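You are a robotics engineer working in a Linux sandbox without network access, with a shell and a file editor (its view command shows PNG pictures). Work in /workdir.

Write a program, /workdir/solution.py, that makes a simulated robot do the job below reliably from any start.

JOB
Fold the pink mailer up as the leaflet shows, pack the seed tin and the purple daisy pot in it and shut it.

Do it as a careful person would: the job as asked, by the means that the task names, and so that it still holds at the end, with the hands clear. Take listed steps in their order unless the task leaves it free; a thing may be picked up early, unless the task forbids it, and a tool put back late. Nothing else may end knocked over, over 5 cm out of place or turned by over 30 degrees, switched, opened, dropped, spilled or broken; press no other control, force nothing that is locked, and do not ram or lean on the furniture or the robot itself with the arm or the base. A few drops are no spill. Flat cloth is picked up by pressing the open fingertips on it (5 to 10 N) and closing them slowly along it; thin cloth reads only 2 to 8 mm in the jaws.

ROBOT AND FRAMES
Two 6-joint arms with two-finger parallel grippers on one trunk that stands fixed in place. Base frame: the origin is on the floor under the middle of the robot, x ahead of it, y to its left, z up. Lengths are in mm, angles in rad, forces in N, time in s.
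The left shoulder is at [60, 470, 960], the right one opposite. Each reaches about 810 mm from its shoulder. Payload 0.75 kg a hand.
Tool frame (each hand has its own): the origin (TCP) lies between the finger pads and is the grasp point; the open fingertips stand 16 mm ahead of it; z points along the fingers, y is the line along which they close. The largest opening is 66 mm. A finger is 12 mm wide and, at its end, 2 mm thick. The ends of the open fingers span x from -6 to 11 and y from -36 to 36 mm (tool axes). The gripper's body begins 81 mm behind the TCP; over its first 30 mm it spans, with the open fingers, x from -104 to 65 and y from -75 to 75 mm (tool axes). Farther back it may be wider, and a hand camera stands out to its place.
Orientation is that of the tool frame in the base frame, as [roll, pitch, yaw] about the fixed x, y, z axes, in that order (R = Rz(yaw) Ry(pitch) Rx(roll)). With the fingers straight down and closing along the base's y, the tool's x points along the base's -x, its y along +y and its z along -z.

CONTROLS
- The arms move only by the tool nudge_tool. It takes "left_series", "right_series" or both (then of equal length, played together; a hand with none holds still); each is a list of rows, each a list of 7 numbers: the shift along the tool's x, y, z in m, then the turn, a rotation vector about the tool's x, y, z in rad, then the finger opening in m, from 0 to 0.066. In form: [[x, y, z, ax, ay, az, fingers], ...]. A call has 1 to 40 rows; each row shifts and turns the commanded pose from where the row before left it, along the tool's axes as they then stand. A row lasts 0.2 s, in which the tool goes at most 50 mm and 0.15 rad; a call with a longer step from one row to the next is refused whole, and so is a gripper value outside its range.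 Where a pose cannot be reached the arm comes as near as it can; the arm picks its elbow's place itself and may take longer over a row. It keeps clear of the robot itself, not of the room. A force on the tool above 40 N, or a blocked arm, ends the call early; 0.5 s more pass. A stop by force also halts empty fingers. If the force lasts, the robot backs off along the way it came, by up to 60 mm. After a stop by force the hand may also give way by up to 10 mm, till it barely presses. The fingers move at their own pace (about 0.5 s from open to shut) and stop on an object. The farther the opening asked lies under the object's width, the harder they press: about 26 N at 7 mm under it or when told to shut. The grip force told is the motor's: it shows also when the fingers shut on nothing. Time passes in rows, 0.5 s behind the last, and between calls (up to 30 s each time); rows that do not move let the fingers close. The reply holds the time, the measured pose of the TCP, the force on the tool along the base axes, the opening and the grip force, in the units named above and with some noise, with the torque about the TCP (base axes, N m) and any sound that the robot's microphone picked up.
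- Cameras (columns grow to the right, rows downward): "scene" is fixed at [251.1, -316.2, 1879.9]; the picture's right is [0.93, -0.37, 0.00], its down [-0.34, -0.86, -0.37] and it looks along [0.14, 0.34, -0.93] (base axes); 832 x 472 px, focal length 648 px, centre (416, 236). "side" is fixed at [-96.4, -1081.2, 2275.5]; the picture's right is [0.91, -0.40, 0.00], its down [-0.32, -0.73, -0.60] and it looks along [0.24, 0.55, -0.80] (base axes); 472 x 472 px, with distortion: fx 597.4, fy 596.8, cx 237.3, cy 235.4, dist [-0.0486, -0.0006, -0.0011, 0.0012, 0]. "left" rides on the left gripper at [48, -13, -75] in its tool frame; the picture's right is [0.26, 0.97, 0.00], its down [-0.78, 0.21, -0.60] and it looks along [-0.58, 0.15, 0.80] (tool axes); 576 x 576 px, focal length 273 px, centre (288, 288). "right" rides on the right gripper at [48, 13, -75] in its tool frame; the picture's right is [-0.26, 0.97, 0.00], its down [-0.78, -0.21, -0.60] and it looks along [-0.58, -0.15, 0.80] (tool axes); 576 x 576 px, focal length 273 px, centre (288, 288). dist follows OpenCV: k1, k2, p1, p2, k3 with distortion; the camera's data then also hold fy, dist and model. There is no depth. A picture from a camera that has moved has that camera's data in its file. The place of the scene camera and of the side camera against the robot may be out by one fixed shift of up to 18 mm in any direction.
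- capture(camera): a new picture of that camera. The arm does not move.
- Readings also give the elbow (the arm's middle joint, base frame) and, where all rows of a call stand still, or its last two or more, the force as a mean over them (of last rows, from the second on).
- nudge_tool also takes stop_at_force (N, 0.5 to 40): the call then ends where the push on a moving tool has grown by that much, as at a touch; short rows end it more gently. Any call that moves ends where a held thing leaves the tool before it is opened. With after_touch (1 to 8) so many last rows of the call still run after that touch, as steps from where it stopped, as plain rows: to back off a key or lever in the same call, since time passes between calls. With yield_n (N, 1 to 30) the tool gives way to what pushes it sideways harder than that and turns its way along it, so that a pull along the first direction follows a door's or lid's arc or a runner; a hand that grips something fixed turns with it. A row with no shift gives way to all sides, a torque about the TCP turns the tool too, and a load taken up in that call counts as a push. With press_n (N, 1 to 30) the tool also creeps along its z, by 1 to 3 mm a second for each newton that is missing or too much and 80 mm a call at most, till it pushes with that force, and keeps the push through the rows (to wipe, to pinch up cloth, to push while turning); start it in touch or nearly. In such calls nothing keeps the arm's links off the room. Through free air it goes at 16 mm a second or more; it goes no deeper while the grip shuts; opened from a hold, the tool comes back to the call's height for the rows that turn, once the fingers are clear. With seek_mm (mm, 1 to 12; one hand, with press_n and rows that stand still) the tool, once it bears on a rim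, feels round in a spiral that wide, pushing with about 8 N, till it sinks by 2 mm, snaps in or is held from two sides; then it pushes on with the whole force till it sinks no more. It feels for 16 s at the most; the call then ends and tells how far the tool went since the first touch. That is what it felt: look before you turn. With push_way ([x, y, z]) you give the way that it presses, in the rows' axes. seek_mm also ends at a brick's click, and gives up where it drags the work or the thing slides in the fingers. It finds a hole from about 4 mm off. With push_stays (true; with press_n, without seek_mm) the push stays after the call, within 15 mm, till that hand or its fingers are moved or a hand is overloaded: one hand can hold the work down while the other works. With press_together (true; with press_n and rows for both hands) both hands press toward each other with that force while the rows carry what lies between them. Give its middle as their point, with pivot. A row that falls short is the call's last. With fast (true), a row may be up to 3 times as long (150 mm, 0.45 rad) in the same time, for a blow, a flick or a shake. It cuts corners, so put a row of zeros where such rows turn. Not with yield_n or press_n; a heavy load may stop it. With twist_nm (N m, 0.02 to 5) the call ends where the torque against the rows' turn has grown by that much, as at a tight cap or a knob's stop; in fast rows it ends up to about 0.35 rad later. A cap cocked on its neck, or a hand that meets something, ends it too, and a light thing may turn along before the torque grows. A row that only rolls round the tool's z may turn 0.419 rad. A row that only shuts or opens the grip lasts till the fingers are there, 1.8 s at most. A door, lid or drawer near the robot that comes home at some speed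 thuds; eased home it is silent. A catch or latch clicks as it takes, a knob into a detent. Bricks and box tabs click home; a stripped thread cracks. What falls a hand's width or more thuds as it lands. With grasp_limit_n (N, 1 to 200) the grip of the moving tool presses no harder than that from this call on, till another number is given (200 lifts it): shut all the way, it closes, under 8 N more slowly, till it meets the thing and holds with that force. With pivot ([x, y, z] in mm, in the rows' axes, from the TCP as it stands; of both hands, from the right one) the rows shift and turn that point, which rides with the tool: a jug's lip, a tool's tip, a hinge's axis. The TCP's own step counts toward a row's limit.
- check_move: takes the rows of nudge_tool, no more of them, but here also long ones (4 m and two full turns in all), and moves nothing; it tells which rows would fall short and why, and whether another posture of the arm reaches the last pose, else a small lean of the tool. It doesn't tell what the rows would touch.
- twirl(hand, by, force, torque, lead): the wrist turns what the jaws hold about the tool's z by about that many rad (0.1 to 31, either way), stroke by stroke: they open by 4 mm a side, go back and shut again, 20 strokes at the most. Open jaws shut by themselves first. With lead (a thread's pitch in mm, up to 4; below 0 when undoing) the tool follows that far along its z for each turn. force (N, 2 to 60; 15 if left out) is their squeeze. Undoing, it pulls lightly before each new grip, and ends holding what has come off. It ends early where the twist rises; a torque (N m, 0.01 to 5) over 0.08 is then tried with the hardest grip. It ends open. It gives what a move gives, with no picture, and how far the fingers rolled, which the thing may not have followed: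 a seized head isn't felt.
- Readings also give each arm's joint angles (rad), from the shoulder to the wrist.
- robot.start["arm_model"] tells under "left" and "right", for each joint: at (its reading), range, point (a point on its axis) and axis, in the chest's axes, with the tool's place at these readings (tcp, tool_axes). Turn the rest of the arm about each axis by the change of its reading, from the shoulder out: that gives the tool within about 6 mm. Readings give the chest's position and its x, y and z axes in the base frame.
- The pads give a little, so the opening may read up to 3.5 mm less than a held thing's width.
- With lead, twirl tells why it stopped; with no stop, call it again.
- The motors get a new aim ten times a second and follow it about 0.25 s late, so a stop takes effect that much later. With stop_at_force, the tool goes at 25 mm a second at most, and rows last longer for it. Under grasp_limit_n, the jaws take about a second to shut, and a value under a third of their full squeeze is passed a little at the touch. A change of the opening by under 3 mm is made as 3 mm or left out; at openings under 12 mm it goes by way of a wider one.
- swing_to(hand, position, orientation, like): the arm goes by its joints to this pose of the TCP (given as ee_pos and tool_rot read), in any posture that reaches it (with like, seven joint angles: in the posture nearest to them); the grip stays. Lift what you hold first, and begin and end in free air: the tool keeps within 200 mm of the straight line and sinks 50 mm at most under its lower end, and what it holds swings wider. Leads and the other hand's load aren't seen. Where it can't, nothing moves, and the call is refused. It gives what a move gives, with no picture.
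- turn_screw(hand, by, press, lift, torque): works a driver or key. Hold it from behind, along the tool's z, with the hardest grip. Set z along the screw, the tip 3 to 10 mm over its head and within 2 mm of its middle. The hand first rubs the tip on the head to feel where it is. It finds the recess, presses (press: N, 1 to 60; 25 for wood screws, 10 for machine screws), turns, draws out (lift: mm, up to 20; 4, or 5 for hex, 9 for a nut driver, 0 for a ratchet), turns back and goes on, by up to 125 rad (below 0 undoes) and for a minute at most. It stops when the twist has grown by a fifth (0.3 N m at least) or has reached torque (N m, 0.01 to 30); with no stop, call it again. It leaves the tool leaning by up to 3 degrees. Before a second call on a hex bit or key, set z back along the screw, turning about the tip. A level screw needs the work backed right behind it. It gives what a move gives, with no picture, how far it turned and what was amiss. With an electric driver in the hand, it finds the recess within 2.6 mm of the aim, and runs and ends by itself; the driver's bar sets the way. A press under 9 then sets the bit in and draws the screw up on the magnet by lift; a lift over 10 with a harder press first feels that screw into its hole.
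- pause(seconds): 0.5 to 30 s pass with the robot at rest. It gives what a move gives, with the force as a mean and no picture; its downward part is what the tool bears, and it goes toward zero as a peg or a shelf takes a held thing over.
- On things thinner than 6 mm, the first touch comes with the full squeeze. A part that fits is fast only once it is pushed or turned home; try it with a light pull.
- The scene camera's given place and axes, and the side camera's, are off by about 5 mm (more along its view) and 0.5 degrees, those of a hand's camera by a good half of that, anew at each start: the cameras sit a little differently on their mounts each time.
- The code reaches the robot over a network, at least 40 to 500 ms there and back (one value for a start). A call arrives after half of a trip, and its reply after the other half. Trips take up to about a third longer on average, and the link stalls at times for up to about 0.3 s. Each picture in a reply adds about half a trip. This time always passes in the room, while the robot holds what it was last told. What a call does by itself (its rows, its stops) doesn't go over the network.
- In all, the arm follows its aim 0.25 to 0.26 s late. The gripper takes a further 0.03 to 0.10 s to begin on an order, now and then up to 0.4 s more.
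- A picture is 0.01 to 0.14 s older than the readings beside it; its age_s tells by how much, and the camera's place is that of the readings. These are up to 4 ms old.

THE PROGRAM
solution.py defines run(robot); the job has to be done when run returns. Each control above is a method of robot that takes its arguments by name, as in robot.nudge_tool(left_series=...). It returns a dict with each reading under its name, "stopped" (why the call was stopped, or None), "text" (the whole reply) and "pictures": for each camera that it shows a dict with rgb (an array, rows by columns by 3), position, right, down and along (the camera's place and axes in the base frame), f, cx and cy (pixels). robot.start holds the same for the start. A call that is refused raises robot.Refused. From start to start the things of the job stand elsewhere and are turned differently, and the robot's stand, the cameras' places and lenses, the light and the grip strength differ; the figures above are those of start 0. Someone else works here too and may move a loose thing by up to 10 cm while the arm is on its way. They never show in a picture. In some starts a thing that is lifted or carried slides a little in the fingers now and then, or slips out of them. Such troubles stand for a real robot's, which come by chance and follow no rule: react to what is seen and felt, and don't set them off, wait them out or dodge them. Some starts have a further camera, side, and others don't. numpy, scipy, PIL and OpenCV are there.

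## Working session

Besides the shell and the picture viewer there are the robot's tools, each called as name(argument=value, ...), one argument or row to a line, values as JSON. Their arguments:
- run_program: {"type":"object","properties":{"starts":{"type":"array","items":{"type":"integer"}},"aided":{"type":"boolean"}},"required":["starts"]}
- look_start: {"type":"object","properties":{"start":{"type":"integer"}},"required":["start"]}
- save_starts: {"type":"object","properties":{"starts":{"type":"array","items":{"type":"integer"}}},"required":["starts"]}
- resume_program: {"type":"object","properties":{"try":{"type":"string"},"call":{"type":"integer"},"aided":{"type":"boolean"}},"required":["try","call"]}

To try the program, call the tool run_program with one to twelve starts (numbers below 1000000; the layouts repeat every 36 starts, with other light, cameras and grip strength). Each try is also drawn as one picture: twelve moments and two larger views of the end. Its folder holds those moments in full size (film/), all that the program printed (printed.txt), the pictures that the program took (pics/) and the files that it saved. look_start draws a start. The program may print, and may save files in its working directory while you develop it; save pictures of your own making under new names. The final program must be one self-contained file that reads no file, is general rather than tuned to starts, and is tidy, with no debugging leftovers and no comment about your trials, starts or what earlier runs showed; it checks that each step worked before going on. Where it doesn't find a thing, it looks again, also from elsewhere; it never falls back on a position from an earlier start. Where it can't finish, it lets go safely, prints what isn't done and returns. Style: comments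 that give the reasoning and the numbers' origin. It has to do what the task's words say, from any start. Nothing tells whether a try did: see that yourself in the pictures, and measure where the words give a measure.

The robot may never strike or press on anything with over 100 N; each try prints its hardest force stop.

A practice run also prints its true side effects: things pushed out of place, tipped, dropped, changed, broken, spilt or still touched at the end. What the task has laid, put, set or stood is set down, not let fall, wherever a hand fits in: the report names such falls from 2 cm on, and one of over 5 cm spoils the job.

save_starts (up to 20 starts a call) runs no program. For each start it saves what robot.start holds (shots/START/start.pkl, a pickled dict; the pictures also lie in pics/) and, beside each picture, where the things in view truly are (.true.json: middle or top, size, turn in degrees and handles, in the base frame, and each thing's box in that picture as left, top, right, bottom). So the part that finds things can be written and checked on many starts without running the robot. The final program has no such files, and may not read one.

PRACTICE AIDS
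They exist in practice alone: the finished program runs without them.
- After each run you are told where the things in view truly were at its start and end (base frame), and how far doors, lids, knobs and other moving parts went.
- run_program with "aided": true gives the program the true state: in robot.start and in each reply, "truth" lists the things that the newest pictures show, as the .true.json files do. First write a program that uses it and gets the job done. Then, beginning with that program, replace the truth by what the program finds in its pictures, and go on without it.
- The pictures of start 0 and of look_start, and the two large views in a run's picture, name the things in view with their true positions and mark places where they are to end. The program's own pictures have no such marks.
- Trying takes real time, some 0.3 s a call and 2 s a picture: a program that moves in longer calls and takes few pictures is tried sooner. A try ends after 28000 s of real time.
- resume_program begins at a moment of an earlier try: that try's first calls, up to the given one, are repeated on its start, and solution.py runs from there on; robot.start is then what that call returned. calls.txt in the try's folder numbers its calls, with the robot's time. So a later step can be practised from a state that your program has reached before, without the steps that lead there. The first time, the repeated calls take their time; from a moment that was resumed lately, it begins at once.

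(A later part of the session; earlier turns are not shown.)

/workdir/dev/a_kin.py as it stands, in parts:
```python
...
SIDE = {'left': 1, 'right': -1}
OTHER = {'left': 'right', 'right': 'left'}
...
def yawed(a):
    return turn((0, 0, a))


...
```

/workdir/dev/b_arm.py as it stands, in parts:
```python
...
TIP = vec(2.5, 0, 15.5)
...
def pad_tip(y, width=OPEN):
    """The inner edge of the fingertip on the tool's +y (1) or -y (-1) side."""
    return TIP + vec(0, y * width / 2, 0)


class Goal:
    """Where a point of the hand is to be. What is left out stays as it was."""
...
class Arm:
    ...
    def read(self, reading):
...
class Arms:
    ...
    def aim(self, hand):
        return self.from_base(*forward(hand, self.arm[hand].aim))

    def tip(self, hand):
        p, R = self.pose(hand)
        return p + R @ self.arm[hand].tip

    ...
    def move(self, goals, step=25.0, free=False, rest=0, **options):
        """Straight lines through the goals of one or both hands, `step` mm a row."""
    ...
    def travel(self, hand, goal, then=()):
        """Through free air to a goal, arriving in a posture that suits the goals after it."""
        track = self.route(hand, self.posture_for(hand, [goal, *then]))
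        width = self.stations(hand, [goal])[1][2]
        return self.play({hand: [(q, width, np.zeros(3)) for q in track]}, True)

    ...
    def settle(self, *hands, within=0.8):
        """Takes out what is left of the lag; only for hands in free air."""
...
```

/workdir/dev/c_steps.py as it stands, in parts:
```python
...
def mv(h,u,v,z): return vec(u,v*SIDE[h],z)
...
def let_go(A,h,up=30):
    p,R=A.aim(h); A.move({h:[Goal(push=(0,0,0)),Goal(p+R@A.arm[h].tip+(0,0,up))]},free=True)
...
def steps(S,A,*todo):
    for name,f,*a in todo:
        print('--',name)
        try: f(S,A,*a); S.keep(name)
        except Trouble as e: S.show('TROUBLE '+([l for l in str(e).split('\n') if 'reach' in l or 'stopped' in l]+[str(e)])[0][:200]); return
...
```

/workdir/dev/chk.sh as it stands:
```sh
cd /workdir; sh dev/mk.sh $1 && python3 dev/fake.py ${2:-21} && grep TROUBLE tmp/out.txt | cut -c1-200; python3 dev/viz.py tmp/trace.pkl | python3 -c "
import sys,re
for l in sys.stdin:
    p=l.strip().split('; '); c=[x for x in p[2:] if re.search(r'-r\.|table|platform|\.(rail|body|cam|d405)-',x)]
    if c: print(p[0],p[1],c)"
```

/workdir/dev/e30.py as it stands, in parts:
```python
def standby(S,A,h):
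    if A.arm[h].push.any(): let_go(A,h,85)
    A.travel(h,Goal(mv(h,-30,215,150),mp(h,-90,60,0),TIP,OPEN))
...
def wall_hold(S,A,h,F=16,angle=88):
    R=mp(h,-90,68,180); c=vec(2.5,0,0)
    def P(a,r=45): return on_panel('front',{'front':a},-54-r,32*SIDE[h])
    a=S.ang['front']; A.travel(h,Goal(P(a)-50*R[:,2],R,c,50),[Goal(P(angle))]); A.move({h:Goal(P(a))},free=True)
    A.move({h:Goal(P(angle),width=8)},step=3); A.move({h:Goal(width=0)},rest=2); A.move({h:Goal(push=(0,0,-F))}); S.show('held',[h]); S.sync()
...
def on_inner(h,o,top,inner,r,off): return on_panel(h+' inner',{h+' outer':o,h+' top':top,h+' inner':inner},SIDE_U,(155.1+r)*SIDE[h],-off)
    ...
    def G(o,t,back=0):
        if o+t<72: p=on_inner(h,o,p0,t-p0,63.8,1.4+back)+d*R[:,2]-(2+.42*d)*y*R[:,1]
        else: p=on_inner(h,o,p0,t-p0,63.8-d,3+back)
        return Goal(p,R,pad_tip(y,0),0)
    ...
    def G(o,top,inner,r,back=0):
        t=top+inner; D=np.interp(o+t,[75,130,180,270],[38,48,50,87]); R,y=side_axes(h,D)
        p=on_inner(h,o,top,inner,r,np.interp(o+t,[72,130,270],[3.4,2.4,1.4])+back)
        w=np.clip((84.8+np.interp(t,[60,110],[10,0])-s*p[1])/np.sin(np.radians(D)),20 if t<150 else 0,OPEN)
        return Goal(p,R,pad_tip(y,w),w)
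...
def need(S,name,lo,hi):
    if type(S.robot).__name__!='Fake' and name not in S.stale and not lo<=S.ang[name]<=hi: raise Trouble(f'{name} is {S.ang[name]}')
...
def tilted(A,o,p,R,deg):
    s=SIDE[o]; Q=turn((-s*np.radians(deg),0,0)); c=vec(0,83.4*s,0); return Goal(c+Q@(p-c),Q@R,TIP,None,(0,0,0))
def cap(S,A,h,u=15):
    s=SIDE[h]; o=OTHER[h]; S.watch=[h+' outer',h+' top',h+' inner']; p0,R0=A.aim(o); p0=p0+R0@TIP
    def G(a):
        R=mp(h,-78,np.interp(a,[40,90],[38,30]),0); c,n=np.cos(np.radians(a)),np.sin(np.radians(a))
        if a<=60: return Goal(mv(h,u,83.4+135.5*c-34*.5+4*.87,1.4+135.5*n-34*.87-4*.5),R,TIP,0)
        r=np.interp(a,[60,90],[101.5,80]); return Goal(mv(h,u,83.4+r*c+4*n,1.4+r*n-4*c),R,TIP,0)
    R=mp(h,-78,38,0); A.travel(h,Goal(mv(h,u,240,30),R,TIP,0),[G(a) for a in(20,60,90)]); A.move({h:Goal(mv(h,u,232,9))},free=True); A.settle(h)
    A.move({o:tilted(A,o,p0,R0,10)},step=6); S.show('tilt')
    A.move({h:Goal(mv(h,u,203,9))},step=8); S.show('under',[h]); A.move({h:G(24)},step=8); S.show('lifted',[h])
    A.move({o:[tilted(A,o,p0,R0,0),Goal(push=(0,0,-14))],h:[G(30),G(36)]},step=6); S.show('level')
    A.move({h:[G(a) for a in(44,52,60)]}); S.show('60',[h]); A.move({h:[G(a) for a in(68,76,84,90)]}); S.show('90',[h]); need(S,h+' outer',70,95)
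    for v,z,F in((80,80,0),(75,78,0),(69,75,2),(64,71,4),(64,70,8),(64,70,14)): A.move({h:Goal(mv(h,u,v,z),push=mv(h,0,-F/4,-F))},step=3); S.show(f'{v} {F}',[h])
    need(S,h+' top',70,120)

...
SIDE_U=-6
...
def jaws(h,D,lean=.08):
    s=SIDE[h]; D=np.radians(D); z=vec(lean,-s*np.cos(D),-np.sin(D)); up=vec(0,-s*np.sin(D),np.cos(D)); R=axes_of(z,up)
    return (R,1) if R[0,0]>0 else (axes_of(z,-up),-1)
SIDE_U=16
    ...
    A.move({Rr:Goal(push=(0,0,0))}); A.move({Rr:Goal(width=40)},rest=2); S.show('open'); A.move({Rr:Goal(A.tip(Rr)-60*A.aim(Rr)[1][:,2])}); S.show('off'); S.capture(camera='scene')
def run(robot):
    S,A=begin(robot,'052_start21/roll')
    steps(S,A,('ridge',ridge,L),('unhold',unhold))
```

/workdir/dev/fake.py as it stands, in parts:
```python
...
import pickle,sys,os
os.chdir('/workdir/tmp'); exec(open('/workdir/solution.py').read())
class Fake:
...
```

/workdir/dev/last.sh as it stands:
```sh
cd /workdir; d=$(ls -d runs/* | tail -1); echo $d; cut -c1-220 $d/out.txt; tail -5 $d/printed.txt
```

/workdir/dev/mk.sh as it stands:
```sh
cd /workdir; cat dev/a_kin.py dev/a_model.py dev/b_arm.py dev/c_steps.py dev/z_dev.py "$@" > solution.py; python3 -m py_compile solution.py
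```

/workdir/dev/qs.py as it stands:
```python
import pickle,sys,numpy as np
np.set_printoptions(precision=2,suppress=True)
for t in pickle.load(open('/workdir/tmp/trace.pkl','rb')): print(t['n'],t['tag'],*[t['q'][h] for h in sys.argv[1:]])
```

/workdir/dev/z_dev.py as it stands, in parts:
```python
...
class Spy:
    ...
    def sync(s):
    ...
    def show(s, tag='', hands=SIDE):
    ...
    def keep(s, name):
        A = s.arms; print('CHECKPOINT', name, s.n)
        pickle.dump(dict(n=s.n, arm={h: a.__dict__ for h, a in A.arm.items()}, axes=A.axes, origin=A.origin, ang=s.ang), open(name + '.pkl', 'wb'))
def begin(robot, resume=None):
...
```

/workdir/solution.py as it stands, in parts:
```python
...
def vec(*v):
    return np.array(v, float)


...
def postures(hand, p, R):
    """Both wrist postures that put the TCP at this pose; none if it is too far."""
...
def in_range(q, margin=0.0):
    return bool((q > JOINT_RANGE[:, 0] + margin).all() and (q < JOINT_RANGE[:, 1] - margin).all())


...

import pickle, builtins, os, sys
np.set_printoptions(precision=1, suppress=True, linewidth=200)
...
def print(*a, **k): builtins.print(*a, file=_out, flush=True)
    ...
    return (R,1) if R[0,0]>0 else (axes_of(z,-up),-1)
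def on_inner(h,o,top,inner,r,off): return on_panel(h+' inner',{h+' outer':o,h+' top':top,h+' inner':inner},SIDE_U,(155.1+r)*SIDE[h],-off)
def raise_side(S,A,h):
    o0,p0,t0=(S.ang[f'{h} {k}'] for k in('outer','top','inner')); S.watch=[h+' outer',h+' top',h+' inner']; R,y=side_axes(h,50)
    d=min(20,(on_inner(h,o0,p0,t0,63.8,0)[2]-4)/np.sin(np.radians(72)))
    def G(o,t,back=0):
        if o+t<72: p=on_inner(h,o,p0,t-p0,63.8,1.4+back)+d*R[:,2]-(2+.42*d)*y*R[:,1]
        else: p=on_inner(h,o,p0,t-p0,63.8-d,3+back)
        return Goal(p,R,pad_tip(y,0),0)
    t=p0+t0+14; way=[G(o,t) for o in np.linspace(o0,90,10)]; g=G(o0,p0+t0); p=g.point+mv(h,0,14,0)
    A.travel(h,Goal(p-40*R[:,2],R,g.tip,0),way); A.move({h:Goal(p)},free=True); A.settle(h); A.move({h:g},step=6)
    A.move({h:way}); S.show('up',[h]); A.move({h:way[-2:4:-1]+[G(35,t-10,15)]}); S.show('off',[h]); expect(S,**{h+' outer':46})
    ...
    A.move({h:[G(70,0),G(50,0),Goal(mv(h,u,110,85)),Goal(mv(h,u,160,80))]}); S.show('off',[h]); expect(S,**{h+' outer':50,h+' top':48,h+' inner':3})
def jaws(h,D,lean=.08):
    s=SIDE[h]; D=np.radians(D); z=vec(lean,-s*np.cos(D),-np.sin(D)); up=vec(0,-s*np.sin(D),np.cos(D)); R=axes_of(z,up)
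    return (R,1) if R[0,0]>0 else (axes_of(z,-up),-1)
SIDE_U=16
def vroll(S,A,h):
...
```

resume_program(
  try="052_start21",
  call=245,
  aided=true,
)

```text
start 21: the program ran to its end; ended at 574 s after 14 calls; force stops 0; side effects: none; picture: runs/053_start21/film.png
truly, at the start (base frame, mm): pink mailer middle [344.0, 71.0, 741.0], turned -89.0 degrees; seed tin middle [460.0, -129.0, 749.0], turned 55.0 degrees; pink mailer inside top [348.0, 71.0, 743.0], turned -89.0 degrees; purple daisy pot middle [611.0, -109.0, 758.0], turned -142.0 degrees; pink mailer left back ear middle [427.0, 176.0, 741.0], turned to 0.0 degrees (shut 90.0, open 0.0); pink mailer left outer wall middle [342.0, 187.0, 741.0], turned to -0.0 degrees (shut 90.0, open 0.0); pink mailer left wall top middle [341.0, 223.0, 741.0], turned to 0.0 degrees (shut 90.0, open 0.0); pink mailer back wall middle [430.0, 73.0, 741.0], turned to -0.0 degrees (shut 90.0, open 0.0); pink mailer left inner wall middle [341.0, 258.0, 741.0], turned to 0.0 degrees (shut 90.0, open 0.0); pink mailer left front ear middle [257.0, 174.0, 741.0], turned to -0.0 degrees (shut 90.0, open 0.0); pink mailer left lid wing middle [514.0, 170.0, 741.0], turned to 0.0 degrees (shut 90.0, open 0.0); pink mailer front wall middle [258.0, 70.0, 741.0], turned to -0.0 degrees (shut 90.0, open 0.0); pink mailer lid middle [515.0, 74.0, 741.0], turned to -0.0 degrees (shut 90.0, open 0.0); pink mailer right back ear middle [430.0, -31.0, 741.0], turned to 0.0 degrees (shut 90.0, open 0.0); pink mailer right outer wall middle [345.0, -45.0, 741.0], turned to -0.0 degrees (shut 90.0, open 0.0); pink mailer right lid wing middle [517.0, -22.0, 741.0], turned to 0.0 degrees (shut 90.0,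 open 0.0)
truly, at the end (base frame, mm): pink mailer middle [387.0, 52.0, 741.0], turned -87.0 degrees; seed tin middle [531.0, -191.0, 749.0], turned 55.0 degrees; pink mailer inside top [391.0, 52.0, 743.0], turned -87.0 degrees; purple daisy pot middle [611.0, -109.0, 758.0], turned -142.0 degrees; pink mailer left wall top middle [383.0, 132.0, 807.0], turned to 81.5 degrees (shut 90.0, open 0.0); pink mailer left lid wing middle [449.0, 151.0, 858.0], turned to -0.5 degrees (shut 90.0, open 0.0); pink mailer right front ear middle [361.0, -27.0, 772.0], turned to 96.5 degrees (shut 90.0, open 0.0); pink mailer left inner wall middle [383.0, 128.0, 776.0], turned to 97.8 degrees (shut 90.0, open 0.0); pink mailer lid middle [454.0, 55.0, 858.0], turned to -10.2 degrees (shut 90.0, open 0.0); pink mailer left outer wall middle [383.0, 135.0, 774.0], turned to 89.6 degrees (shut 90.0, open 0.0); pink mailer left back ear middle [414.0, 133.0, 773.0], turned to 89.5 degrees (shut 90.0, open 0.0); pink mailer front wall middle [333.0, 49.0, 774.0], turned to 90.3 degrees (shut 90.0, open 0.0); pink mailer left front ear middle [353.0, 130.0, 772.0], turned to 89.5 degrees (shut 90.0, open 0.0); pink mailer right back ear middle [422.0, -24.0, 773.0], turned to 95.0 degrees (shut 90.0, open 0.0); pink mailer back wall middle [442.0, 54.0, 774.0], turned to 88.1 degrees (shut 90.0, open 0.0); pink mailer tuck flap middle [471.0, 56.0, 937.0], turned to 0.0 degrees (shut 90.0, open 0.0)
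truly, parts that move: pink mailer left back ear turns from 90 (shut) to 0 (open) degrees: 0 at the start, 0 to 100.1 on the way, 89.5 at the end; pink mailer left outer wall turns from 90 (shut) to 0 (open) degrees: -0 at the start, -0 to 90.7 on the way, 89.6 at the end; pink mailer left wall top turns from 90 (shut) to 0 (open) degrees: 0 at the start, 0 to 89.1 on the way, 81.5 at the end; pink mailer back wall turns from 90 (shut) to 0 (open) degrees: -0 at the start, -0 to 88.1 on the way, 88.1 at the end; pink mailer left inner wall turns from 90 (shut) to 0 (open) degrees: 0 at the start, 0 to 110.9 on the way, 97.8 at the end; pink mailer left front ear turns from 90 (shut) to 0 (open) degrees: -0 at the start, -0 to 101.1 on the way, 89.5 at the end; pink mailer left lid wing turns from 90 (shut) to 0 (open) degrees: 0 at the start, -0.5 to 0 on the way, -0.5 at the end; pink mailer front wall turns from 90 (shut) to 0 (open) degrees: -0 at the start, -0 to 91.2 on the way, 90.3 at the end
```

```bash
cd /workdir; sh dev/last.sh | cut -c1-260
```

```text
runs/053_start21
-- ridge
250 on |l [14.  77.2 72.2] e[ 2.  -1.3  2.2] F[ 0 -1  2] box[0 0 1] -0 0 front=90 back=83 lid=-10 LO=90 LT=75 LI=104 LFE=90 LBE=90 RT=1 RFE=96 RBE=95
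   >> 251 heard: click, click
251 F4 |l [12.9 77.8 68.4] e[ 0.9 -0.7  0.4] F[1 0 5] box[0 0 1] -0 0 LT=80 LI=99
time: 561.9 | left_ee_pos: [394.0, 126.1, 823.4] | left_tool_rot: [2.965, -0.082, 0.098] | left_contact_force: [0.7, -0.1, 5.2] | left_torque: [0.1, 0.19, -0.04] | left_width: 0.0 | left_gripper_force: 25.3 | left_joint 
252 F8 |l [12.9 77.7 68.3] e[ 0.9 -0.8  0.3] F[ 1 -1 10] box[0 0 1] -0 0 back=88
time: 563.3 | left_ee_pos: [394.0, 126.1, 823.3] | left_tool_rot: [2.964, -0.082, 0.094] | left_contact_force: [0.8, -0.8, 9.7] | left_torque: [-0.05, -0.07, 0.03] | left_width: 0.0 | left_gripper_force: 25.8 | left_join
253 F14 |l [13.  77.8 68.2] e[ 1.  -0.7  0.2] F[ 6 -7 14] box[0 0 1] -0 0
time: 564.8 | left_ee_pos: [394.0, 126.2, 823.2] | left_tool_rot: [2.962, -0.085, 0.094] | left_contact_force: [6.0, -6.4, 13.9] | left_torque: [-0.01, 0.13, 0.04] | left_width: 0.0 | left_gripper_force: 25.7 | left_join
254 F22 |l [12.9 78.  68.2] e[ 0.9 -0.5  0.2] F[ 3 -3 16] box[0 0 1] -0 0 LT=81 LI=98
time: 566.2 | left_ee_pos: [394.0, 126.4, 823.2] | left_tool_rot: [2.96, -0.082, 0.094] | left_contact_force: [2.9, -3.4, 16.4] | left_torque: [-0.27, -0.18, 0.09] | left_width: 0.0 | left_gripper_force: 25.6 | left_join
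255 off |l [ 15.6  74.3 102. ] e[ 3.6 -4.2  4. ] F[ 0  0 -4] box[0 0 1] 1 0 LT=82
CHECKPOINT ridge 255
-- unhold
257 open |l [ 16.   73.7 103.7] e[ 4.  -4.8  5.7] F[ 1 -1 -4] |r [-52.1 -21.2  33.6] e[2.8 3.4 1.6] F[ 4  5 -2] w39.8 box[-1  5  1] 2 0
258 off |l [ 16.4  73.3 104.3] e[ 4.4 -5.2  6.3] F[ 1 -1 -4] |r [-51.2 -39.8  97.5] e[0.4 3.9 8.3] F[ 6  7 -3] w39.8 box[-1  5  1] 2 0
CHECKPOINT unhold 259
```

```bash
cd /workdir; python3 - <<'E'
s=open('dev/e30.py').read(); s=s[:s.index('def run(robot)')]
s+='''
def scoop_goal(h,a,D=44):
    R,y=jaws(h,D); f=np.radians(max(a,D+22)); d=np.interp(a,[66,88],[34,50]); a=np.radians(a)
    return Goal(mv(h,SIDE_U,83.4+135.5*np.cos(a)-d*np.cos(f)+3*np.sin(f),1.4+135.5*np.sin(a)-d*np.sin(f)-3*np.cos(f)),R,pad_tip(y,0),0)
def fold_goal(h,o,top,inner,r,D,off=2.4,w=None):
    R,y=jaws(h,D); p=on_inner(h,o,top,inner,r,off)
    if w is None: w=(85.3-SIDE[h]*p[1])/np.sin(np.radians(D))
    return Goal(p,R,pad_tip(y,w),w)
def side(S,A,h):
    o=OTHER[h]; S.watch=[h+' outer',h+' top',h+' inner']; p0,R0=A.aim(o); p0=p0+R0@TIP; A.arm[o].tip=TIP; G=lambda a:scoop_goal(h,a); F=lambda *a:fold_goal(h,*a)
    over=[F(*x) for x in((91,15,8,13,46,3.4,10),(91,35,8,13,50,3.4,30),(91,60,8,13,56,3),(91,80,10,15,64))]
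    down=[F(*x) for x in((91,80,30,21,74),(91,80,50,30,82,2),(90,84,62,42,86,2),(90,86,68,54,86,2))]
    home=[F(*x) for x in((90,84,78,54,86,1.4),(90,76,91,54,86,1.4),(90,68,105,54,86,1.4),(90,64,115,54,86,1.4))]
    g=G(20); A.travel(h,Goal(mv(h,SIDE_U,240,35),g.axes,g.tip,0),[G(a) for a in(20,60,88)]+over+down+home); A.move({h:Goal(mv(h,SIDE_U,232,11))},free=True); A.settle(h)
    A.move({o:tilted(A,o,p0,R0,11)},step=6); S.show('tilt')
    A.move({h:[Goal(mv(h,SIDE_U,205,11)),G(24)]},step=8); S.show('lifted',[h])
    A.move({o:[tilted(A,o,p0,R0,0),Goal(push=(0,0,-14))],h:[G(30),G(36)]},step=6); S.show('level'); S.sync()
    A.move({h:[G(a) for a in(44,52,60,68,76,82,88)]}); S.show('88',[h]); need(S,h+' outer',70,95); S.keep('up')
    A.move({h:over},step=6); S.show('over',[h]); A.move({h:down},step=6); S.show('down',[h]); S.keep('low')
    for g in home: A.move({h:g},step=3); S.show('home',[h])
    S.keep('in'); A.move({h:Goal(width=0,tip=TIP)},grasp_limit_n=6,rest=5); S.show('light',[h])
    for z in(4,4,4): A.move({h:Goal(A.aim(h)[0]+A.aim(h)[1]@TIP-(0,0,z))},step=2); S.show('drag',[h])
    S.keep('dragged'); A.move({h:Goal(width=24)},rest=3,grasp_limit_n=200); S.show('open',[h]); A.move({h:Goal(A.tip(h)-80*A.aim(h)[1][:,2])}); S.show('off',[h]); need(S,h+' inner',85,125)
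    A.move({h:Goal(mv(h,4,79.5,85),None,TIP,5)},free=True,rest=2); A.settle(h); A.move({h:[Goal(mv(h,4,79.5,69)),Goal(push=(0,0,-12))]},step=3,rest=1); S.show('pressed',[h]); let_go(A,h,30); S.show('off',[h])
def unhold(S,A,h):
    A.move({h:Goal(push=(0,0,0))}); A.move({h:Goal(width=40)},rest=2); A.move({h:Goal(A.tip(h)-70*A.aim(h)[1][:,2])}); S.show('off'); standby(S,A,h); S.sync()
def swap(S,A): S.sync(); standby(S,A,Rr); A.move({L:Goal(A.tip(L)+(0,30,30))}); wall_hold(S,A,L,angle=90)
def run(robot):
    S,A=begin(robot,'053_start21/unhold')
    steps(S,A,('hold',swap),('side',side,Rr),('unhold',unhold,L))
'''
open('dev/e31.py','w').write(s)
E
sh dev/chk.sh dev/e31.py
```

```text
dry ok 8 24.200000000000003
267 TROUBLE the right arm cannot reach [ 406.6 -204.   785.6] |l [-54.   26.2  32. ] e[0. 0. 0.] F[0 0 0] |r [ -30. -215.  150.] e[-0. -0.  0.] F[0 1 0] RO? RT? RI?
```

```bash
cd /workdir; cat > tmp/t1.py <<'E'
src=open('/workdir/solution.py').read(); exec(src[:src.index('import pickle, builtins')]); 
i=src.index('def on_inner'); exec(src[i:src.index('def raise_side',i)]); SIDE_U=16
exec(src[src.index('def jaws('):src.index('SIDE_U=16')])
np.set_printoptions(precision=2,suppress=True)
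for Y in (45,0):
 for h in SIDE:
  for lean in(.08,0,-.1,-.2):
    for D,v,z in((44,232,11),(44,85,85),(64,60,68),(86,75,12)):
        R,y=jaws(h,D,lean); p=vec(385+16,Y+v*SIDE[h],740+z)-R@TIP
        print(Y,h,lean,D,*[str(q[3:])+('ok' if in_range(q,.1) else '--') for q in postures(h,p,R)])
E
python3 tmp/t1.py
```

```text
45 left 0.08 44 [1.43 0.79 2.02]ok [-1.71 -0.79 -1.12]ok
45 left 0.08 44 [1.39 0.63 2.53]ok [-1.75 -0.63 -0.61]ok
45 left 0.08 64 [ 0.56  0.56 -2.85]ok [-2.58 -0.56  0.29]ok
45 left 0.08 86 [-0.01  0.77 -2.32]ok [ 3.13 -0.77  0.82]--
45 left 0 44 [1.28 0.84 2.15]ok [-1.86 -0.84 -0.99]ok
45 left 0 44 [1.27 0.72 2.63]ok [-1.87 -0.72 -0.51]ok
45 left 0 64 [ 0.58  0.68 -2.89]ok [-2.56 -0.68  0.26]ok
45 left 0 86 [ 0.07  0.86 -2.4 ]ok [-3.08 -0.86  0.74]--
45 left -0.1 44 [1.14 0.92 2.28]ok [-2.01 -0.92 -0.87]ok
45 left -0.1 44 [1.16 0.84 2.72]ok [-1.99 -0.84 -0.42]ok
45 left -0.1 64 [ 0.59  0.82 -2.91]ok [-2.55 -0.82  0.23]ok
45 left -0.1 86 [ 0.14  0.98 -2.48]ok [-3.   -0.98  0.66]--
45 left -0.2 44 [1.02 1.01 2.38]ok [-2.12 -1.01 -0.76]ok
45 left -0.2 44 [1.07 0.96 2.79]ok [-2.07 -0.96 -0.35]ok
45 left -0.2 64 [ 0.61  0.95 -2.92]ok [-2.54 -0.95  0.22]ok
45 left -0.2 86 [ 0.2   1.1  -2.53]ok [-2.94 -1.1   0.61]ok
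45 right 0.08 44 [1.6  0.69 2.11]ok [-1.54 -0.69 -1.03]ok
45 right 0.08 44 [1.32 0.53 2.78]ok [-1.82 -0.53 -0.36]ok
45 right 0.08 64 [ 0.4   0.64 -2.56]ok [-2.75 -0.64  0.59]ok
45 right 0.08 86 [-0.03  0.98 -2.2 ]ok [ 3.12 -0.98  0.94]--
45 right 0 44 [1.44 0.75 2.25]ok [-1.71 -0.75 -0.89]ok
45 right 0 44 [1.22 0.64 2.86]ok [-1.92 -0.64 -0.28]ok
45 right 0 64 [ 0.46  0.75 -2.62]ok [-2.69 -0.75  0.52]ok
45 right 0 86 [ 0.05  1.07 -2.27]ok [-3.09 -1.07  0.88]--
45 right -0.1 44 [1.27 0.83 2.39]ok [-1.87 -0.83 -0.75]ok
45 right -0.1 44 [1.13 0.77 2.94]ok [-2.01 -0.77 -0.21]ok
45 right -0.1 64 [ 0.51  0.89 -2.67]ok [-2.63 -0.89  0.47]ok
45 right -0.1 86 [ 0.13  1.19 -2.33]ok [-3.01 -1.19  0.81]--
45 right -0.2 44 [1.14 0.93 2.5 ]ok [-2.   -0.93 -0.64]ok
45 right -0.2 44 [1.07 0.9  2.99]-- [-2.08 -0.9  -0.15]ok
45 right -0.2 64 [ 0.55  1.02 -2.7 ]ok [-2.59 -1.02  0.45]ok
45 right -0.2 86 [ 0.2   1.32 -2.37]ok [-2.94 -1.32  0.78]ok
0 left 0.08 44 [1.53 0.74 2.06]ok [-1.62 -0.74 -1.08]ok
0 left 0.08 44 [1.37 0.58 2.64]ok [-1.77 -0.58 -0.5 ]ok
0 left 0.08 64 [ 0.48  0.59 -2.7 ]ok [-2.67 -0.59  0.44]ok
0 left 0.08 86 [-0.02  0.86 -2.26]ok [ 3.12 -0.86  0.88]--
0 left 0 44 [1.37 0.79 2.19]ok [-1.77 -0.79 -0.95]ok
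0 left 0 44 [1.26 0.68 2.74]ok [-1.88 -0.68 -0.41]ok
0 left 0 64 [ 0.52  0.7  -2.75]ok [-2.62 -0.7   0.39]ok
0 left 0 86 [ 0.06  0.95 -2.33]ok [-3.08 -0.95  0.81]--
0 left -0.1 44 [1.21 0.88 2.33]ok [-1.93 -0.88 -0.82]ok
0 left -0.1 44 [1.15 0.8  2.82]ok [-1.99 -0.8  -0.32]ok
0 left -0.1 64 [ 0.56  0.84 -2.79]ok [-2.59 -0.84  0.35]ok
0 left -0.1 86 [ 0.14  1.07 -2.4 ]ok [-3.   -1.07  0.74]--
0 left -0.2 44 [1.09 0.97 2.43]ok [-2.05 -0.97 -0.71]ok
0 left -0.2 44 [1.08 0.93 2.88]ok [-2.06 -0.93 -0.26]ok
0 left -0.2 64 [ 0.58  0.98 -2.81]ok [-2.56 -0.98  0.33]ok
0 left -0.2 86 [ 0.2   1.19 -2.45]ok [-2.94 -1.19  0.69]ok
0 right 0.08 44 [1.53 0.74 2.06]ok [-1.62 -0.74 -1.08]ok
0 right 0.08 44 [1.37 0.58 2.64]ok [-1.77 -0.58 -0.5 ]ok
0 right 0.08 64 [ 0.48  0.59 -2.7 ]ok [-2.67 -0.59  0.44]ok
0 right 0.08 86 [-0.02  0.86 -2.26]ok [ 3.12 -0.86  0.88]--
0 right 0 44 [1.37 0.79 2.19]ok [-1.77 -0.79 -0.95]ok
0 right 0 44 [1.26 0.68 2.74]ok [-1.88 -0.68 -0.41]ok
0 right 0 64 [ 0.52  0.7  -2.75]ok [-2.62 -0.7   0.39]ok
0 right 0 86 [ 0.06  0.95 -2.33]ok [-3.08 -0.95  0.81]--
0 right -0.1 44 [1.21 0.88 2.33]ok [-1.93 -0.88 -0.82]ok
0 right -0.1 44 [1.15 0.8  2.82]ok [-1.99 -0.8  -0.32]ok
0 right -0.1 64 [ 0.56  0.84 -2.79]ok [-2.59 -0.84  0.35]ok
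0 right -0.1 86 [ 0.14  1.07 -2.4 ]ok [-3.   -1.07  0.74]--
0 right -0.2 44 [1.09 0.97 2.43]ok [-2.05 -0.97 -0.71]ok
0 right -0.2 44 [1.08 0.93 2.88]ok [-2.06 -0.93 -0.26]ok
0 right -0.2 64 [ 0.58  0.98 -2.81]ok [-2.56 -0.98  0.33]ok
0 right -0.2 86 [ 0.2   1.19 -2.45]ok [-2.94 -1.19  0.69]ok
```

```bash
cd /workdir; python3 - <<'E'
s=open('dev/e31.py').read()
s=s.replace('''    R,y=jaws(h,D); f=np.radians(max(a,D+22))''','''    D=38; R,y=jaws(h,D,.2); R=R@yawed(SIDE[h]*np.pi/2); f=np.radians(max(a,D+22))''').replace("np.interp(a,[66,88],[34,50])","np.interp(a,[60,88],[34,50])")
s=s.replace('''def fold_goal(h,o,top,inner,r,D,off=2.4,w=None):
    R,y=jaws(h,D);''','''def fold_goal(h,o,top,inner,r,D,off=2.4,w=None,roll=0):
    R,y=jaws(h,D); R=R@yawed(SIDE[h]*np.radians(roll));''')
s=s.replace("((91,15,8,13,46,3.4,10),(91,35,8,13,50,3.4,30),(91,60,8,13,56,3),(91,80,10,15,64))","((91,15,8,13,44,4.5,0,90),(91,35,8,13,56,4.5,0,60),(91,55,8,13,68,3.5,0,20),(91,70,8,14,74,3,28),(91,82,10,16,76))").replace("(91,80,30,21,74),(91,80,50,30,82,2),(90,84,62,42,86,2),(90,86,68,54,86,2)","(91,80,30,21,82),(91,80,50,30,88,2),(90,84,62,42,90,2),(90,86,68,54,90,2)").replace("54,86,1.4","54,90,1.4")
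s=s.replace("mv(h,SIDE_U,232,11)","mv(h,SIDE_U,232,9)").replace("mv(h,SIDE_U,205,11)","mv(h,SIDE_U,203,9)").replace("p0,R0,11)","p0,R0,10)")
open('dev/e31.py','w').write(s)
E
cat >> tmp/t1.py <<'E'
print()
for h in SIDE:
  for sg in(1,-1):
    R,y=jaws(h,38,.2); R=R@yawed(sg*np.pi/2); p=vec(401,45+232*SIDE[h],749)-R@TIP; print(h,sg,R[:,0],*[q[3:] for q in postures(h,p,R)])
E
python3 tmp/t1.py | tail -4; sh dev/chk.sh dev/e31.py
```

```text
left 1 [ 0.   -0.62  0.79] [1.7  0.86 0.16] [-1.44 -0.86 -2.98]
left -1 [ 0.    0.62 -0.79] [ 1.7   0.86 -2.96] [-1.44 -0.86  0.18]
right 1 [ 0.   -0.62 -0.79] [ 1.94  0.77 -2.92] [-1.2  -0.77  0.23]
right -1 [0.   0.62 0.79] [1.94 0.77 0.21] [-1.2  -0.77 -2.93]
dry ok 8 24.200000000000003
267 TROUBLE the right arm cannot reach [ 407.3 -206.5  782.4] |l [-54.   26.2  32. ] e[0. 0. 0.] F[0 0 0] |r [ -30. -215.  150.] e[-0. -0.  0.] F[0 1 0] RO? RT? RI?
```

```bash
cd /workdir; sed -i 's/R=R@yawed(SIDE\[h\]\*np.pi\/2); f=/R=R@yawed(-SIDE[h]*np.radians(np.interp(a,[24,88],[102,80]))); f=/; s/R=R@yawed(SIDE\[h\]\*np.radians(roll))/R=R@yawed(-SIDE[h]*np.radians(roll))/; s/(91,15,8,13,44,4.5,0,90)/(91,15,8,13,44,4.5,0,70)/; s/(91,35,8,13,56,4.5,0,60)/(91,35,8,13,56,4.5,0,45)/' dev/e31.py; sh dev/chk.sh dev/e31.py; python3 dev/qs.py right
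```

```text
dry ok 33 76.9
275 down ['r.cam-lid -1', 'r.cam-right wing -1', 'l.cam-r.rail 13']
276 home ['r.cam-lid 1', 'r.cam-right wing -1', 'l.cam-r.rail 13']
277 home ['r.cam-lid 3', 'r.cam-right wing -1', 'l.cam-r.rail 13']
278 home ['r.cam-right wing -1', 'l.cam-r.rail 13']
279 home ['r.cam-right wing -1', 'l.cam-r.rail 13']
280 light ['r.cam-right wing -1', 'l.cam-r.rail 13']
281 drag ['r.cam-right wing -2', 'l.cam-r.rail 13']
282 drag ['r.cam-right wing -3']
283 drag ['r.cam-right wing -3']
284 open ['r.cam-right wing -3']
267 held [ 0.57  0.18  1.98 -2.5  -0.8   1.7 ]
270 tilt [ 0.36  0.65  2.13  1.87  0.77 -2.65]
271 lifted [ 0.47  0.62  2.09  1.9   0.7  -2.56]
272 level [ 0.51  0.55  2.08  1.85  0.67 -2.52]
273 88 [ 0.7   0.55  1.88  1.75  0.51 -2.52]
274 over [ 0.88  0.72  1.31  0.13  0.88 -2.35]
275 down [ 0.94  0.94  1.03 -0.07  1.13 -2.2 ]
276 home [ 0.94  0.93  1.05 -0.07  1.11 -2.2 ]
277 home [ 0.94  0.92  1.07 -0.07  1.1  -2.2 ]
278 home [ 0.93  0.92  1.08 -0.07  1.09 -2.2 ]
279 home [ 0.93  0.91  1.1  -0.07  1.08 -2.21]
280 light [ 0.93  0.91  1.1  -0.07  1.08 -2.21]
281 drag [ 0.93  0.92  1.1  -0.07  1.08 -2.21]
282 drag [ 0.93  0.92  1.1  -0.07  1.07 -2.2 ]
283 drag [ 0.93  0.93  1.1  -0.07  1.06 -2.2 ]
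284 open [ 0.93  0.93  1.1  -0.07  1.06 -2.2 ]
285 off [ 0.94  0.79  1.09 -0.07  1.21 -2.21]
287 pressed [ 0.95  0.8   1.13 -0.07  1.17 -2.19]
288 off [ 0.95  0.76  1.09 -0.07  1.24 -2.2 ]
291 off [ 0.95  0.76  1.09 -0.07  1.24 -2.2 ]
```

```bash
cd /workdir; sed -i 's/^SIDE_U=16/SIDE_U=12/; s/-54-r,32\*SIDE\[h\]/-54-r,36*SIDE[h]/' dev/e31.py; sh dev/chk.sh dev/e31.py
```

```text
dry ok 33 76.9
275 down ['r.cam-lid 2', 'r.cam-right wing 3', 'l.cam-r.rail 9']
276 home ['r.cam-lid 2', 'r.cam-right wing 2', 'l.cam-r.rail 9']
277 home ['r.cam-lid 3', 'r.cam-right wing 2', 'l.cam-r.rail 9']
278 home ['r.cam-right wing 2', 'l.cam-r.rail 12']
279 home ['r.cam-right wing 2', 'l.cam-r.rail 15']
280 light ['r.cam-right wing 2', 'l.cam-r.rail 15']
281 drag ['r.cam-right wing 2', 'l.cam-r.rail 15']
282 drag ['r.cam-right wing 0']
283 drag ['r.cam-right wing -0']
284 open ['r.cam-right wing -0']
```

resume_program(
  try="053_start21",
  call=259,
  aided=true,
)

```text
start 21: the program ran to its end; ended at 670 s after 40 calls; force stops 0; side effects: none; picture: runs/054_start21/film.png
truly, at the start (base frame, mm): pink mailer middle [344.0, 71.0, 741.0], turned -89.0 degrees; seed tin middle [460.0, -129.0, 749.0], turned 55.0 degrees; pink mailer inside top [348.0, 71.0, 743.0], turned -89.0 degrees; purple daisy pot middle [611.0, -109.0, 758.0], turned -142.0 degrees; pink mailer left back ear middle [427.0, 176.0, 741.0], turned to 0.0 degrees (shut 90.0, open 0.0); pink mailer left outer wall middle [342.0, 187.0, 741.0], turned to -0.0 degrees (shut 90.0, open 0.0); pink mailer left wall top middle [341.0, 223.0, 741.0], turned to 0.0 degrees (shut 90.0, open 0.0); pink mailer back wall middle [430.0, 73.0, 741.0], turned to -0.0 degrees (shut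 90.0, open 0.0); pink mailer left inner wall middle [341.0, 258.0, 741.0], turned to 0.0 degrees (shut 90.0, open 0.0); pink mailer left front ear middle [257.0, 174.0, 741.0], turned to -0.0 degrees (shut 90.0, open 0.0); pink mailer left lid wing middle [514.0, 170.0, 741.0], turned to 0.0 degrees (shut 90.0, open 0.0); pink mailer front wall middle [258.0, 70.0, 741.0], turned to -0.0 degrees (shut 90.0, open 0.0); pink mailer lid middle [515.0, 74.0, 741.0], turned to -0.0 degrees (shut 90.0, open 0.0); pink mailer right back ear middle [430.0, -31.0, 741.0], turned to 0.0 degrees (shut 90.0, open 0.0); pink mailer right outer wall middle [345.0, -45.0, 741.0], turned to -0.0 degrees (shut 90.0, open 0.0); pink mailer right lid wing middle [517.0, -22.0, 741.0], turned to 0.0 degrees (shut 90.0, open 0.0)
truly, at the end (base frame, mm): pink mailer middle [387.0, 53.0, 741.0], turned -88.0 degrees; seed tin middle [531.0, -191.0, 749.0], turned 55.0 degrees; pink mailer inside top [391.0, 53.0, 743.0], turned -88.0 degrees; purple daisy pot middle [611.0, -109.0, 758.0], turned -142.0 degrees; pink mailer right wall top middle [391.0, -27.0, 807.0], turned to 80.9 degrees (shut 90.0, open 0.0); pink mailer right lid wing middle [457.0, -40.0, 858.0], turned to -1.4 degrees (shut 90.0, open 0.0); pink mailer right inner wall middle [390.0, -23.0, 776.0], turned to 98.3 degrees (shut 90.0, open 0.0); pink mailer right outer wall middle [391.0, -31.0, 774.0], turned to 89.6 degrees (shut 90.0, open 0.0); pink mailer lid middle [452.0, 56.0, 858.0], turned to -10.5 degrees (shut 90.0, open 0.0); pink mailer right back ear middle [421.0, -26.0, 773.0], turned to 89.5 degrees (shut 90.0, open 0.0); pink mailer right front ear middle [361.0, -28.0, 773.0], turned to 89.5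 degrees (shut 90.0, open 0.0); pink mailer tuck flap middle [468.0, 56.0, 938.0], turned to 0.0 degrees (shut 90.0, open 0.0); pink mailer back wall middle [442.0, 55.0, 774.0], turned to 89.3 degrees (shut 90.0, open 0.0); pink mailer front wall middle [333.0, 51.0, 774.0], turned to 90.2 degrees (shut 90.0, open 0.0); pink mailer left wall top middle [384.0, 133.0, 807.0], turned to 81.4 degrees (shut 90.0, open 0.0); pink mailer left lid wing middle [448.0, 151.0, 858.0], turned to -0.3 degrees (shut 90.0, open 0.0)
truly, parts that move: pink mailer left back ear turns from 90 (shut) to 0 (open) degrees: 0 at the start, 0 to 89.5 on the way, 89.5 at the end; pink mailer left outer wall turns from 90 (shut) to 0 (open) degrees: -0 at the start, -0 to 89.7 on the way, 89.6 at the end; pink mailer left wall top turns from 90 (shut) to 0 (open) degrees: 0 at the start, 0 to 81.5 on the way, 81.4 at the end; pink mailer back wall turns from 90 (shut) to 0 (open) degrees: -0 at the start, -0 to 89.3 on the way, 89.3 at the end; pink mailer left inner wall turns from 90 (shut) to 0 (open) degrees: 0 at the start, 0 to 104.3 on the way, 97.9 at the end; pink mailer left front ear turns from 90 (shut) to 0 (open) degrees: -0 at the start, -0 to -0 on the way, -0 at the end; pink mailer left lid wing turns from 90 (shut) to 0 (open) degrees: 0 at the start, -0.5 to 0 on the way, -0.3 at the end; pink mailer front wall turns from 90 (shut) to 0 (open) degrees: -0 at the start, -0 to 90.3 on the way, 90.2 at the end
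```

```bash
cd /workdir; sh dev/last.sh | cut -c1-220
```

```text
runs/054_start21
-- hold
267 held |l [-51.9  33.5  47. ] e[ 2.1 -2.5  0.6] F[ 3 -7 10] w1.8 box[ 1 -1  3] -1 1 front=90 back=88 lid=-10 LO=90 LT=81 LI=98 LFE=90 LBE=90 RT=1 RFE=96 RBE=95
CHECKPOINT hold 267
-- side
273 tilt |l [-53.5  37.2  41.3] e[1.9 0.2 0.6] F[ 5 -5 -5] w1.8 |r [  15.5 -228.6   12.2] e[3.5 3.4 3.2] F[1 0 2] box[-1  5 14] -0 8
274 lifted |r [  16.2 -194.2   30.2] e[ 4.2 -1.5  4.6] F[ 0 -2 -5] box[ 1  7 15] 1 9 RO=5 RT=2 RI=2
275 level |l [-54.6  32.3  32.8] e[0.8 1.7 0.8] F[-2  4 14] w1.8 |r [  14.8 -178.    53.9] e[2.8 0.6 3.8] F[ 1 -1 -6] box[-2  5  2] 1 0 RO=27 RT=9 RI=8
276 88 |r [ 15.4 -88.5  91.9] e[3.4 0.9 5.2] F[-4 -5  2] box[0 0 2] -0 0 RO=86 RT=6 RI=5
CHECKPOINT up 276
277 over |r [ 22.4 -59.   81.1] e[10.4  0.3 12.5] F[-6 -6  3] w28.1 box[1 0 1] -0 0 back=89 RO=90 RT=51 RI=12
278 down |r [ 17.5 -50.6  25.1] e[5.5 0.4 6.1] F[-4 -5  5] w34.4 box[1 0 1] -0 0 back=88 RT=99 RI=48 RFE=95 RBE=94
CHECKPOINT low 278
279 home |r [ 19.5 -57.2  23.5] e[7.5 1.3 7.5] F[ 9 11 -3] w25.9 box[1 2 2] 1 0 RI=59 RFE=94 RBE=93
280 home |r [ 18.7 -61.7  23.7] e[6.7 1.5 8.1] F[11 12  0] w23.2 box[1 1 2] 1 0 RT=98 RI=62 RFE=92 RBE=91 RW=-1
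281 home |r [ 18.4 -66.2  24.1] e[6.4 2.9 8.8] F[ 7  8 -1] w20.5 box[1 1 2] 1 0 RO=89 RT=91 RI=72 RFE=89 RBE=90
   >> 282 stopped in row 1 (right hand): the held thing left the tool; the commanded pose is now the measured one
   >> 283 heard: click, click
283 home |r [ 17.7 -74.1  24.2] e[5.7 0.8 8.9] F[ 9 11 -3] w11.0 box[2 1 2] 1 0 RO=90 RT=80 RI=99 RFE=90
CHECKPOINT in 283
284 light |r [ 16.2 -79.7  23.7] e[4.2 0.4 8.4] F[1 2 0] w9.0 box[2 1 2] 1 0 back=89 RT=81 RI=100
285 drag |r [ 16.4 -79.5  21.7] e[ 4.4  0.6 10.4] F[-5 -6 10] w9.2 box[2 1 1] 1 0
286 drag |r [ 16.8 -79.7  18.5] e[ 4.8  0.4 11.3] F[-5 -8 10] w9.4 box[2 1 1] 1 0 RW=-2
287 drag |r [ 16.9 -79.6  15.4] e[ 4.9  0.5 12.1] F[-6 -7 11] w9.4 box[2 1 1] 1 0
CHECKPOINT dragged 287
288 open |r [ 14.9 -79.6   8.8] e[2.9 0.5 5.6] F[-1  0  2] w24.1 box[2 1 1] 1 0 RI=98 RW=-3
289 off |r [ 12.5 -76.4  96.7] e[3.9 3.2 8.1] F[ 1  1 -4] w24.1 box[2 1 2] 1 0 back=90 lid=-11 RW=-1
294 pressed |r [  3.1 -78.8  66.1] e[-0.9  0.7 -2.9] F[-4 -5  7] w4.1 box[2 1 1] 1 0
295 off |r [  4.6 -77.2 105. ] e[0.6 2.3 6. ] F[ 1  1 -4] w4.3 box[2 1 2] 1 0
CHECKPOINT side 295
-- unhold
298 off |l [-51.6  49.4  98.4] e[-0.6 -0.8  0.5] F[ 4 -5 -3] w39.8 |r [  4.9 -76.5 107.2] e[0.9 3.  8.2] F[ 1  2 -3] w4.3 box[ 0 -3  1] -1 0 back=89 lid=-10
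CHECKPOINT unhold 299
```

```bash
cd /workdir; python3 - <<'E'
import pickle,numpy as np,glob
np.set_printoptions(precision=1,suppress=True,linewidth=200)
for f in ['028_start21/carry','033_start21/earsL','045_start21/hold','051_start21/up','053_start21/unhold','054_start21/hold','054_start21/up','054_start21/low','054_start21/side']:
    d=pickle.load(open(f'runs/{f}.pkl','rb'))
    for h,a in d['arm'].items(): print(f,h[0],'trim',a['trim'][0]*1000,a['trim'][1]*1000,'way',a['way'],'err',(a['q']+a['offset']-a['aim'])*1000,'told-q',(a['q_told']-a['q'])*1000)
E
sed -n 1,12p runs/054_start21/calls.txt | cut -c1-200; ls runs/054_start21
```

```text
028_start21/carry l trim [-0.5  6.1 -5.7 -0.  -0.5  0.1] [ 2.2  6.3 -6.8  0.5  2.6 -2.2] way [ 1. -1.  1.  1.  1. -1.] err [ 2.7 -0.6 -3.3 -4.   2.9 11.7] told-q [  1.9 -33.6  -2.5  13.2   1.2 -14.6]
028_start21/carry r trim [ 0.7  5.3 -6.4 -0.6  1.7  5.4] [-0.1  3.7 -5.2 -5.2 -7.  -4.1] way [ 1. -1.  1. -1. -1.  1.] err [ -1.8 -11.7  12.9  29.4  -3.1 -32.8] told-q [  4.1 -22.3 -12.5 -30.7  -1.6  32.8]
033_start21/earsL l trim [-4.4  6.3 -4.6 -1.5  6.9 -3.3] [-3.6  4.  -1.  -2.5 -2.2 -6.7] way [-1. -1. -1. -1.  1.  1.] err [-1.5 -6.1 -5.2 -5.8  4.2  2.8] told-q [ -6.2 -15.6 -17.    0.3  -0.2  -4.8]
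033_start21/earsL r trim [ 1.   0.   7.6  0.2 -5.  -0.4] [-1.9 -1.3  1.2 -1.2 -3.7 -0.8] way [-1.   1.  -0.9 -1.  -1.   1. ] err [-4.8  7.4 -0.1  8.6 -5.1 -0.6] told-q [ 3.4 26.3 16.9  8.4  0.7  2.9]
045_start21/hold l trim [-2.4  6.3 -0.6 -0.   0.5 -2.4] [-4.4  3.3 -1.2 -2.1 -4.2 -5.5] way [-1. -1.  1.  1. -1.  1.] err [ 2.   0.1  5.1 -1.  -5.8  2.7] told-q [ -5.4 -16.1  -5.1   4.9   1.8  -6.4]
045_start21/hold r trim [-2.2  4.  -4.   2.4 -2.8 -1.5] [ 0.4  4.1  1.  -2.  -2.9 -4.8] way [-1.  1. -1. -1. -1. -1.] err [ -4.6   2.5  -5.3  -1.9  -4.8 -13.6] told-q [  0.   21.9   3.3 -18.2 -11.2   9.2]
051_start21/up l trim [ 1.3  5.  -0.5  7.9 -1.8 -3.2] [-2.   5.4 -2.3  1.9 -6.8 -5.5] way [ 1.  1. -1. -1.  1.  1.] err [-2.5  2.   1.4 -1.7 -9.5  3.1] told-q [  2.9  -1.6 -16.3   7.3   4.9  -5.6]
051_start21/up r trim [-2.2  4.  -4.   2.4 -2.8 -1.5] [ 0.4  4.1  1.  -2.  -2.9 -4.8] way [ 1.  1. -1. -1. -1.  1.] err [ -1.7   6.  -13.6 -14.2 -18.1  17.9] told-q [  4.5  15.3   9.7  -4.6   2.7 -19.7]
053_start21/unhold l trim [-0.8  9.4  8.7  0.9  0.6 -2.5] [-1.5  9.4  3.1 -2.8 -2.3  3.5] way [ 1. -1. -1. -1.  1.  1.] err [  0.1  -2.1 -17.1   2.8  -1.7 -12. ] told-q [  0.3 -23.1   5.6  -2.1  -1.1   9.5]
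053_start21/unhold r trim [-2.2  4.  -4.   2.4 -2.8 -1.5] [ 0.4  4.1  1.  -2.  -2.9 -4.8] way [-1. -1.  1. -1. -1.  1.] err [  6.  -14.7   0.1  -5.    9.6  -0.1] told-q [-10.6 -19.4   1.8   5.5 -14.6  -1.7]
054_start21/hold l trim [-0.8  9.4 10.7  0.9 -6.1 -0.6] [ 0.2  9.1  4.9 -3.2 -2.3  2.4] way [ 1.   0.5 -0.1  1.  -1.  -0.7] err [ 2.7  2.8 -6.8 -8.5 -8.  -2.5] told-q [-0.1 17.3 23.1 -7.5  4.8  0.5]
054_start21/hold r trim [-1.1  8.8 -4.   2.4 -1.3 -1.5] [ 0.4  4.1  0.1 -8.  -2.9  5.3] way [-1. -1.  1.  1. -1.  1.] err [ -3.5 -19.1   7.2  19.6  -2.4 -21.2] told-q [ -1.1  -5.3  -5.3 -15.2  -4.   19.4]
054_start21/up l trim [-0.8  9.4 10.7  0.9 -6.1 -0.6] [ 0.2  9.1  4.9 -3.2 -2.3  2.4] way [ 1.  1. -1. -1.  1.  1.] err [-4.3 -2.1 -1.  -5.3  9.3  7.7] told-q [  6.9  26.2  11.8 -12.4  -1.2  -2.2]
054_start21/up r trim [ 1.9  8.8  3.5  2.4 -5.4 -3.5] [-0.9  9.3  7.   1.3 -8.3 -0.6] way [ 1.  1. -1.  1. -1. -1.] err [-1.5 -6.2 -3.7 10.5 -2.5 -6.8] told-q [ 3.   9.9 -6.7 -3.1 -3.4  0.3]
054_start21/low l trim [-0.8  9.4 10.7  0.9 -6.1 -0.6] [ 0.2  9.1  4.9 -3.2 -2.3  2.4] way [ 1.  1. -1. -1.  1.  1.] err [-4.5 -1.8 -1.3 -5.2  9.3  7.3] told-q [  7.   25.8  12.  -12.6  -1.2  -1.9]
054_start21/low r trim [ 1.9  8.8  3.5  2.4 -5.4 -3.5] [-0.9  9.3  7.   1.3 -8.3 -0.6] way [ 1.  1.  1. -1. -1.  1.] err [-4.6 -7.2 -5.8 -6.8 -2.1  2.7] told-q [ 6.   8.9 13.7  5.2 -7.6 -0.3]
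054_start21/side l trim [-0.8  9.4 10.7  0.9 -6.1 -0.6] [ 0.2  9.1  4.9 -3.2 -2.3  2.4] way [ 1.  1. -1. -1.  1.  1.] err [-5.7 -0.4 -2.9 -8.9  8.8  9.4] told-q [ 8.3 24.5 13.6 -8.9 -0.6 -4. ]
054_start21/side r trim [ 1.9 11.5 10.6  4.3 -2.9  0.8] [ 1.7 10.3 -5.3  0.7 -7.8 -0.4] way [ 1. -1. -1.  1.  1. -1.] err [ 2.1 -8.8 -3.5 -1.1 -0.7  5.8] told-q [  1.9 -22.8  -4.3   4.9  -4.   -8.1]
1 1.7 s swing_to
2 4.5 s swing_to
3 9.2 s nudge_tool
4 10.7 s nudge_tool
5 12.6 s nudge_tool
6 15.1 s nudge_tool
7 16.8 s nudge_tool
8 18.3 s nudge_tool
9 22.8 s nudge_tool
10 23.8 s nudge_tool
11 25.7 s nudge_tool
12 27.6 s nudge_tool
calls.txt
dragged.pkl
film
film.png
hold.pkl
in.pkl
low.pkl
out.txt
pics
printed.txt
side.pkl
solution.py
trace.pkl
unhold.pkl
up.pkl
```

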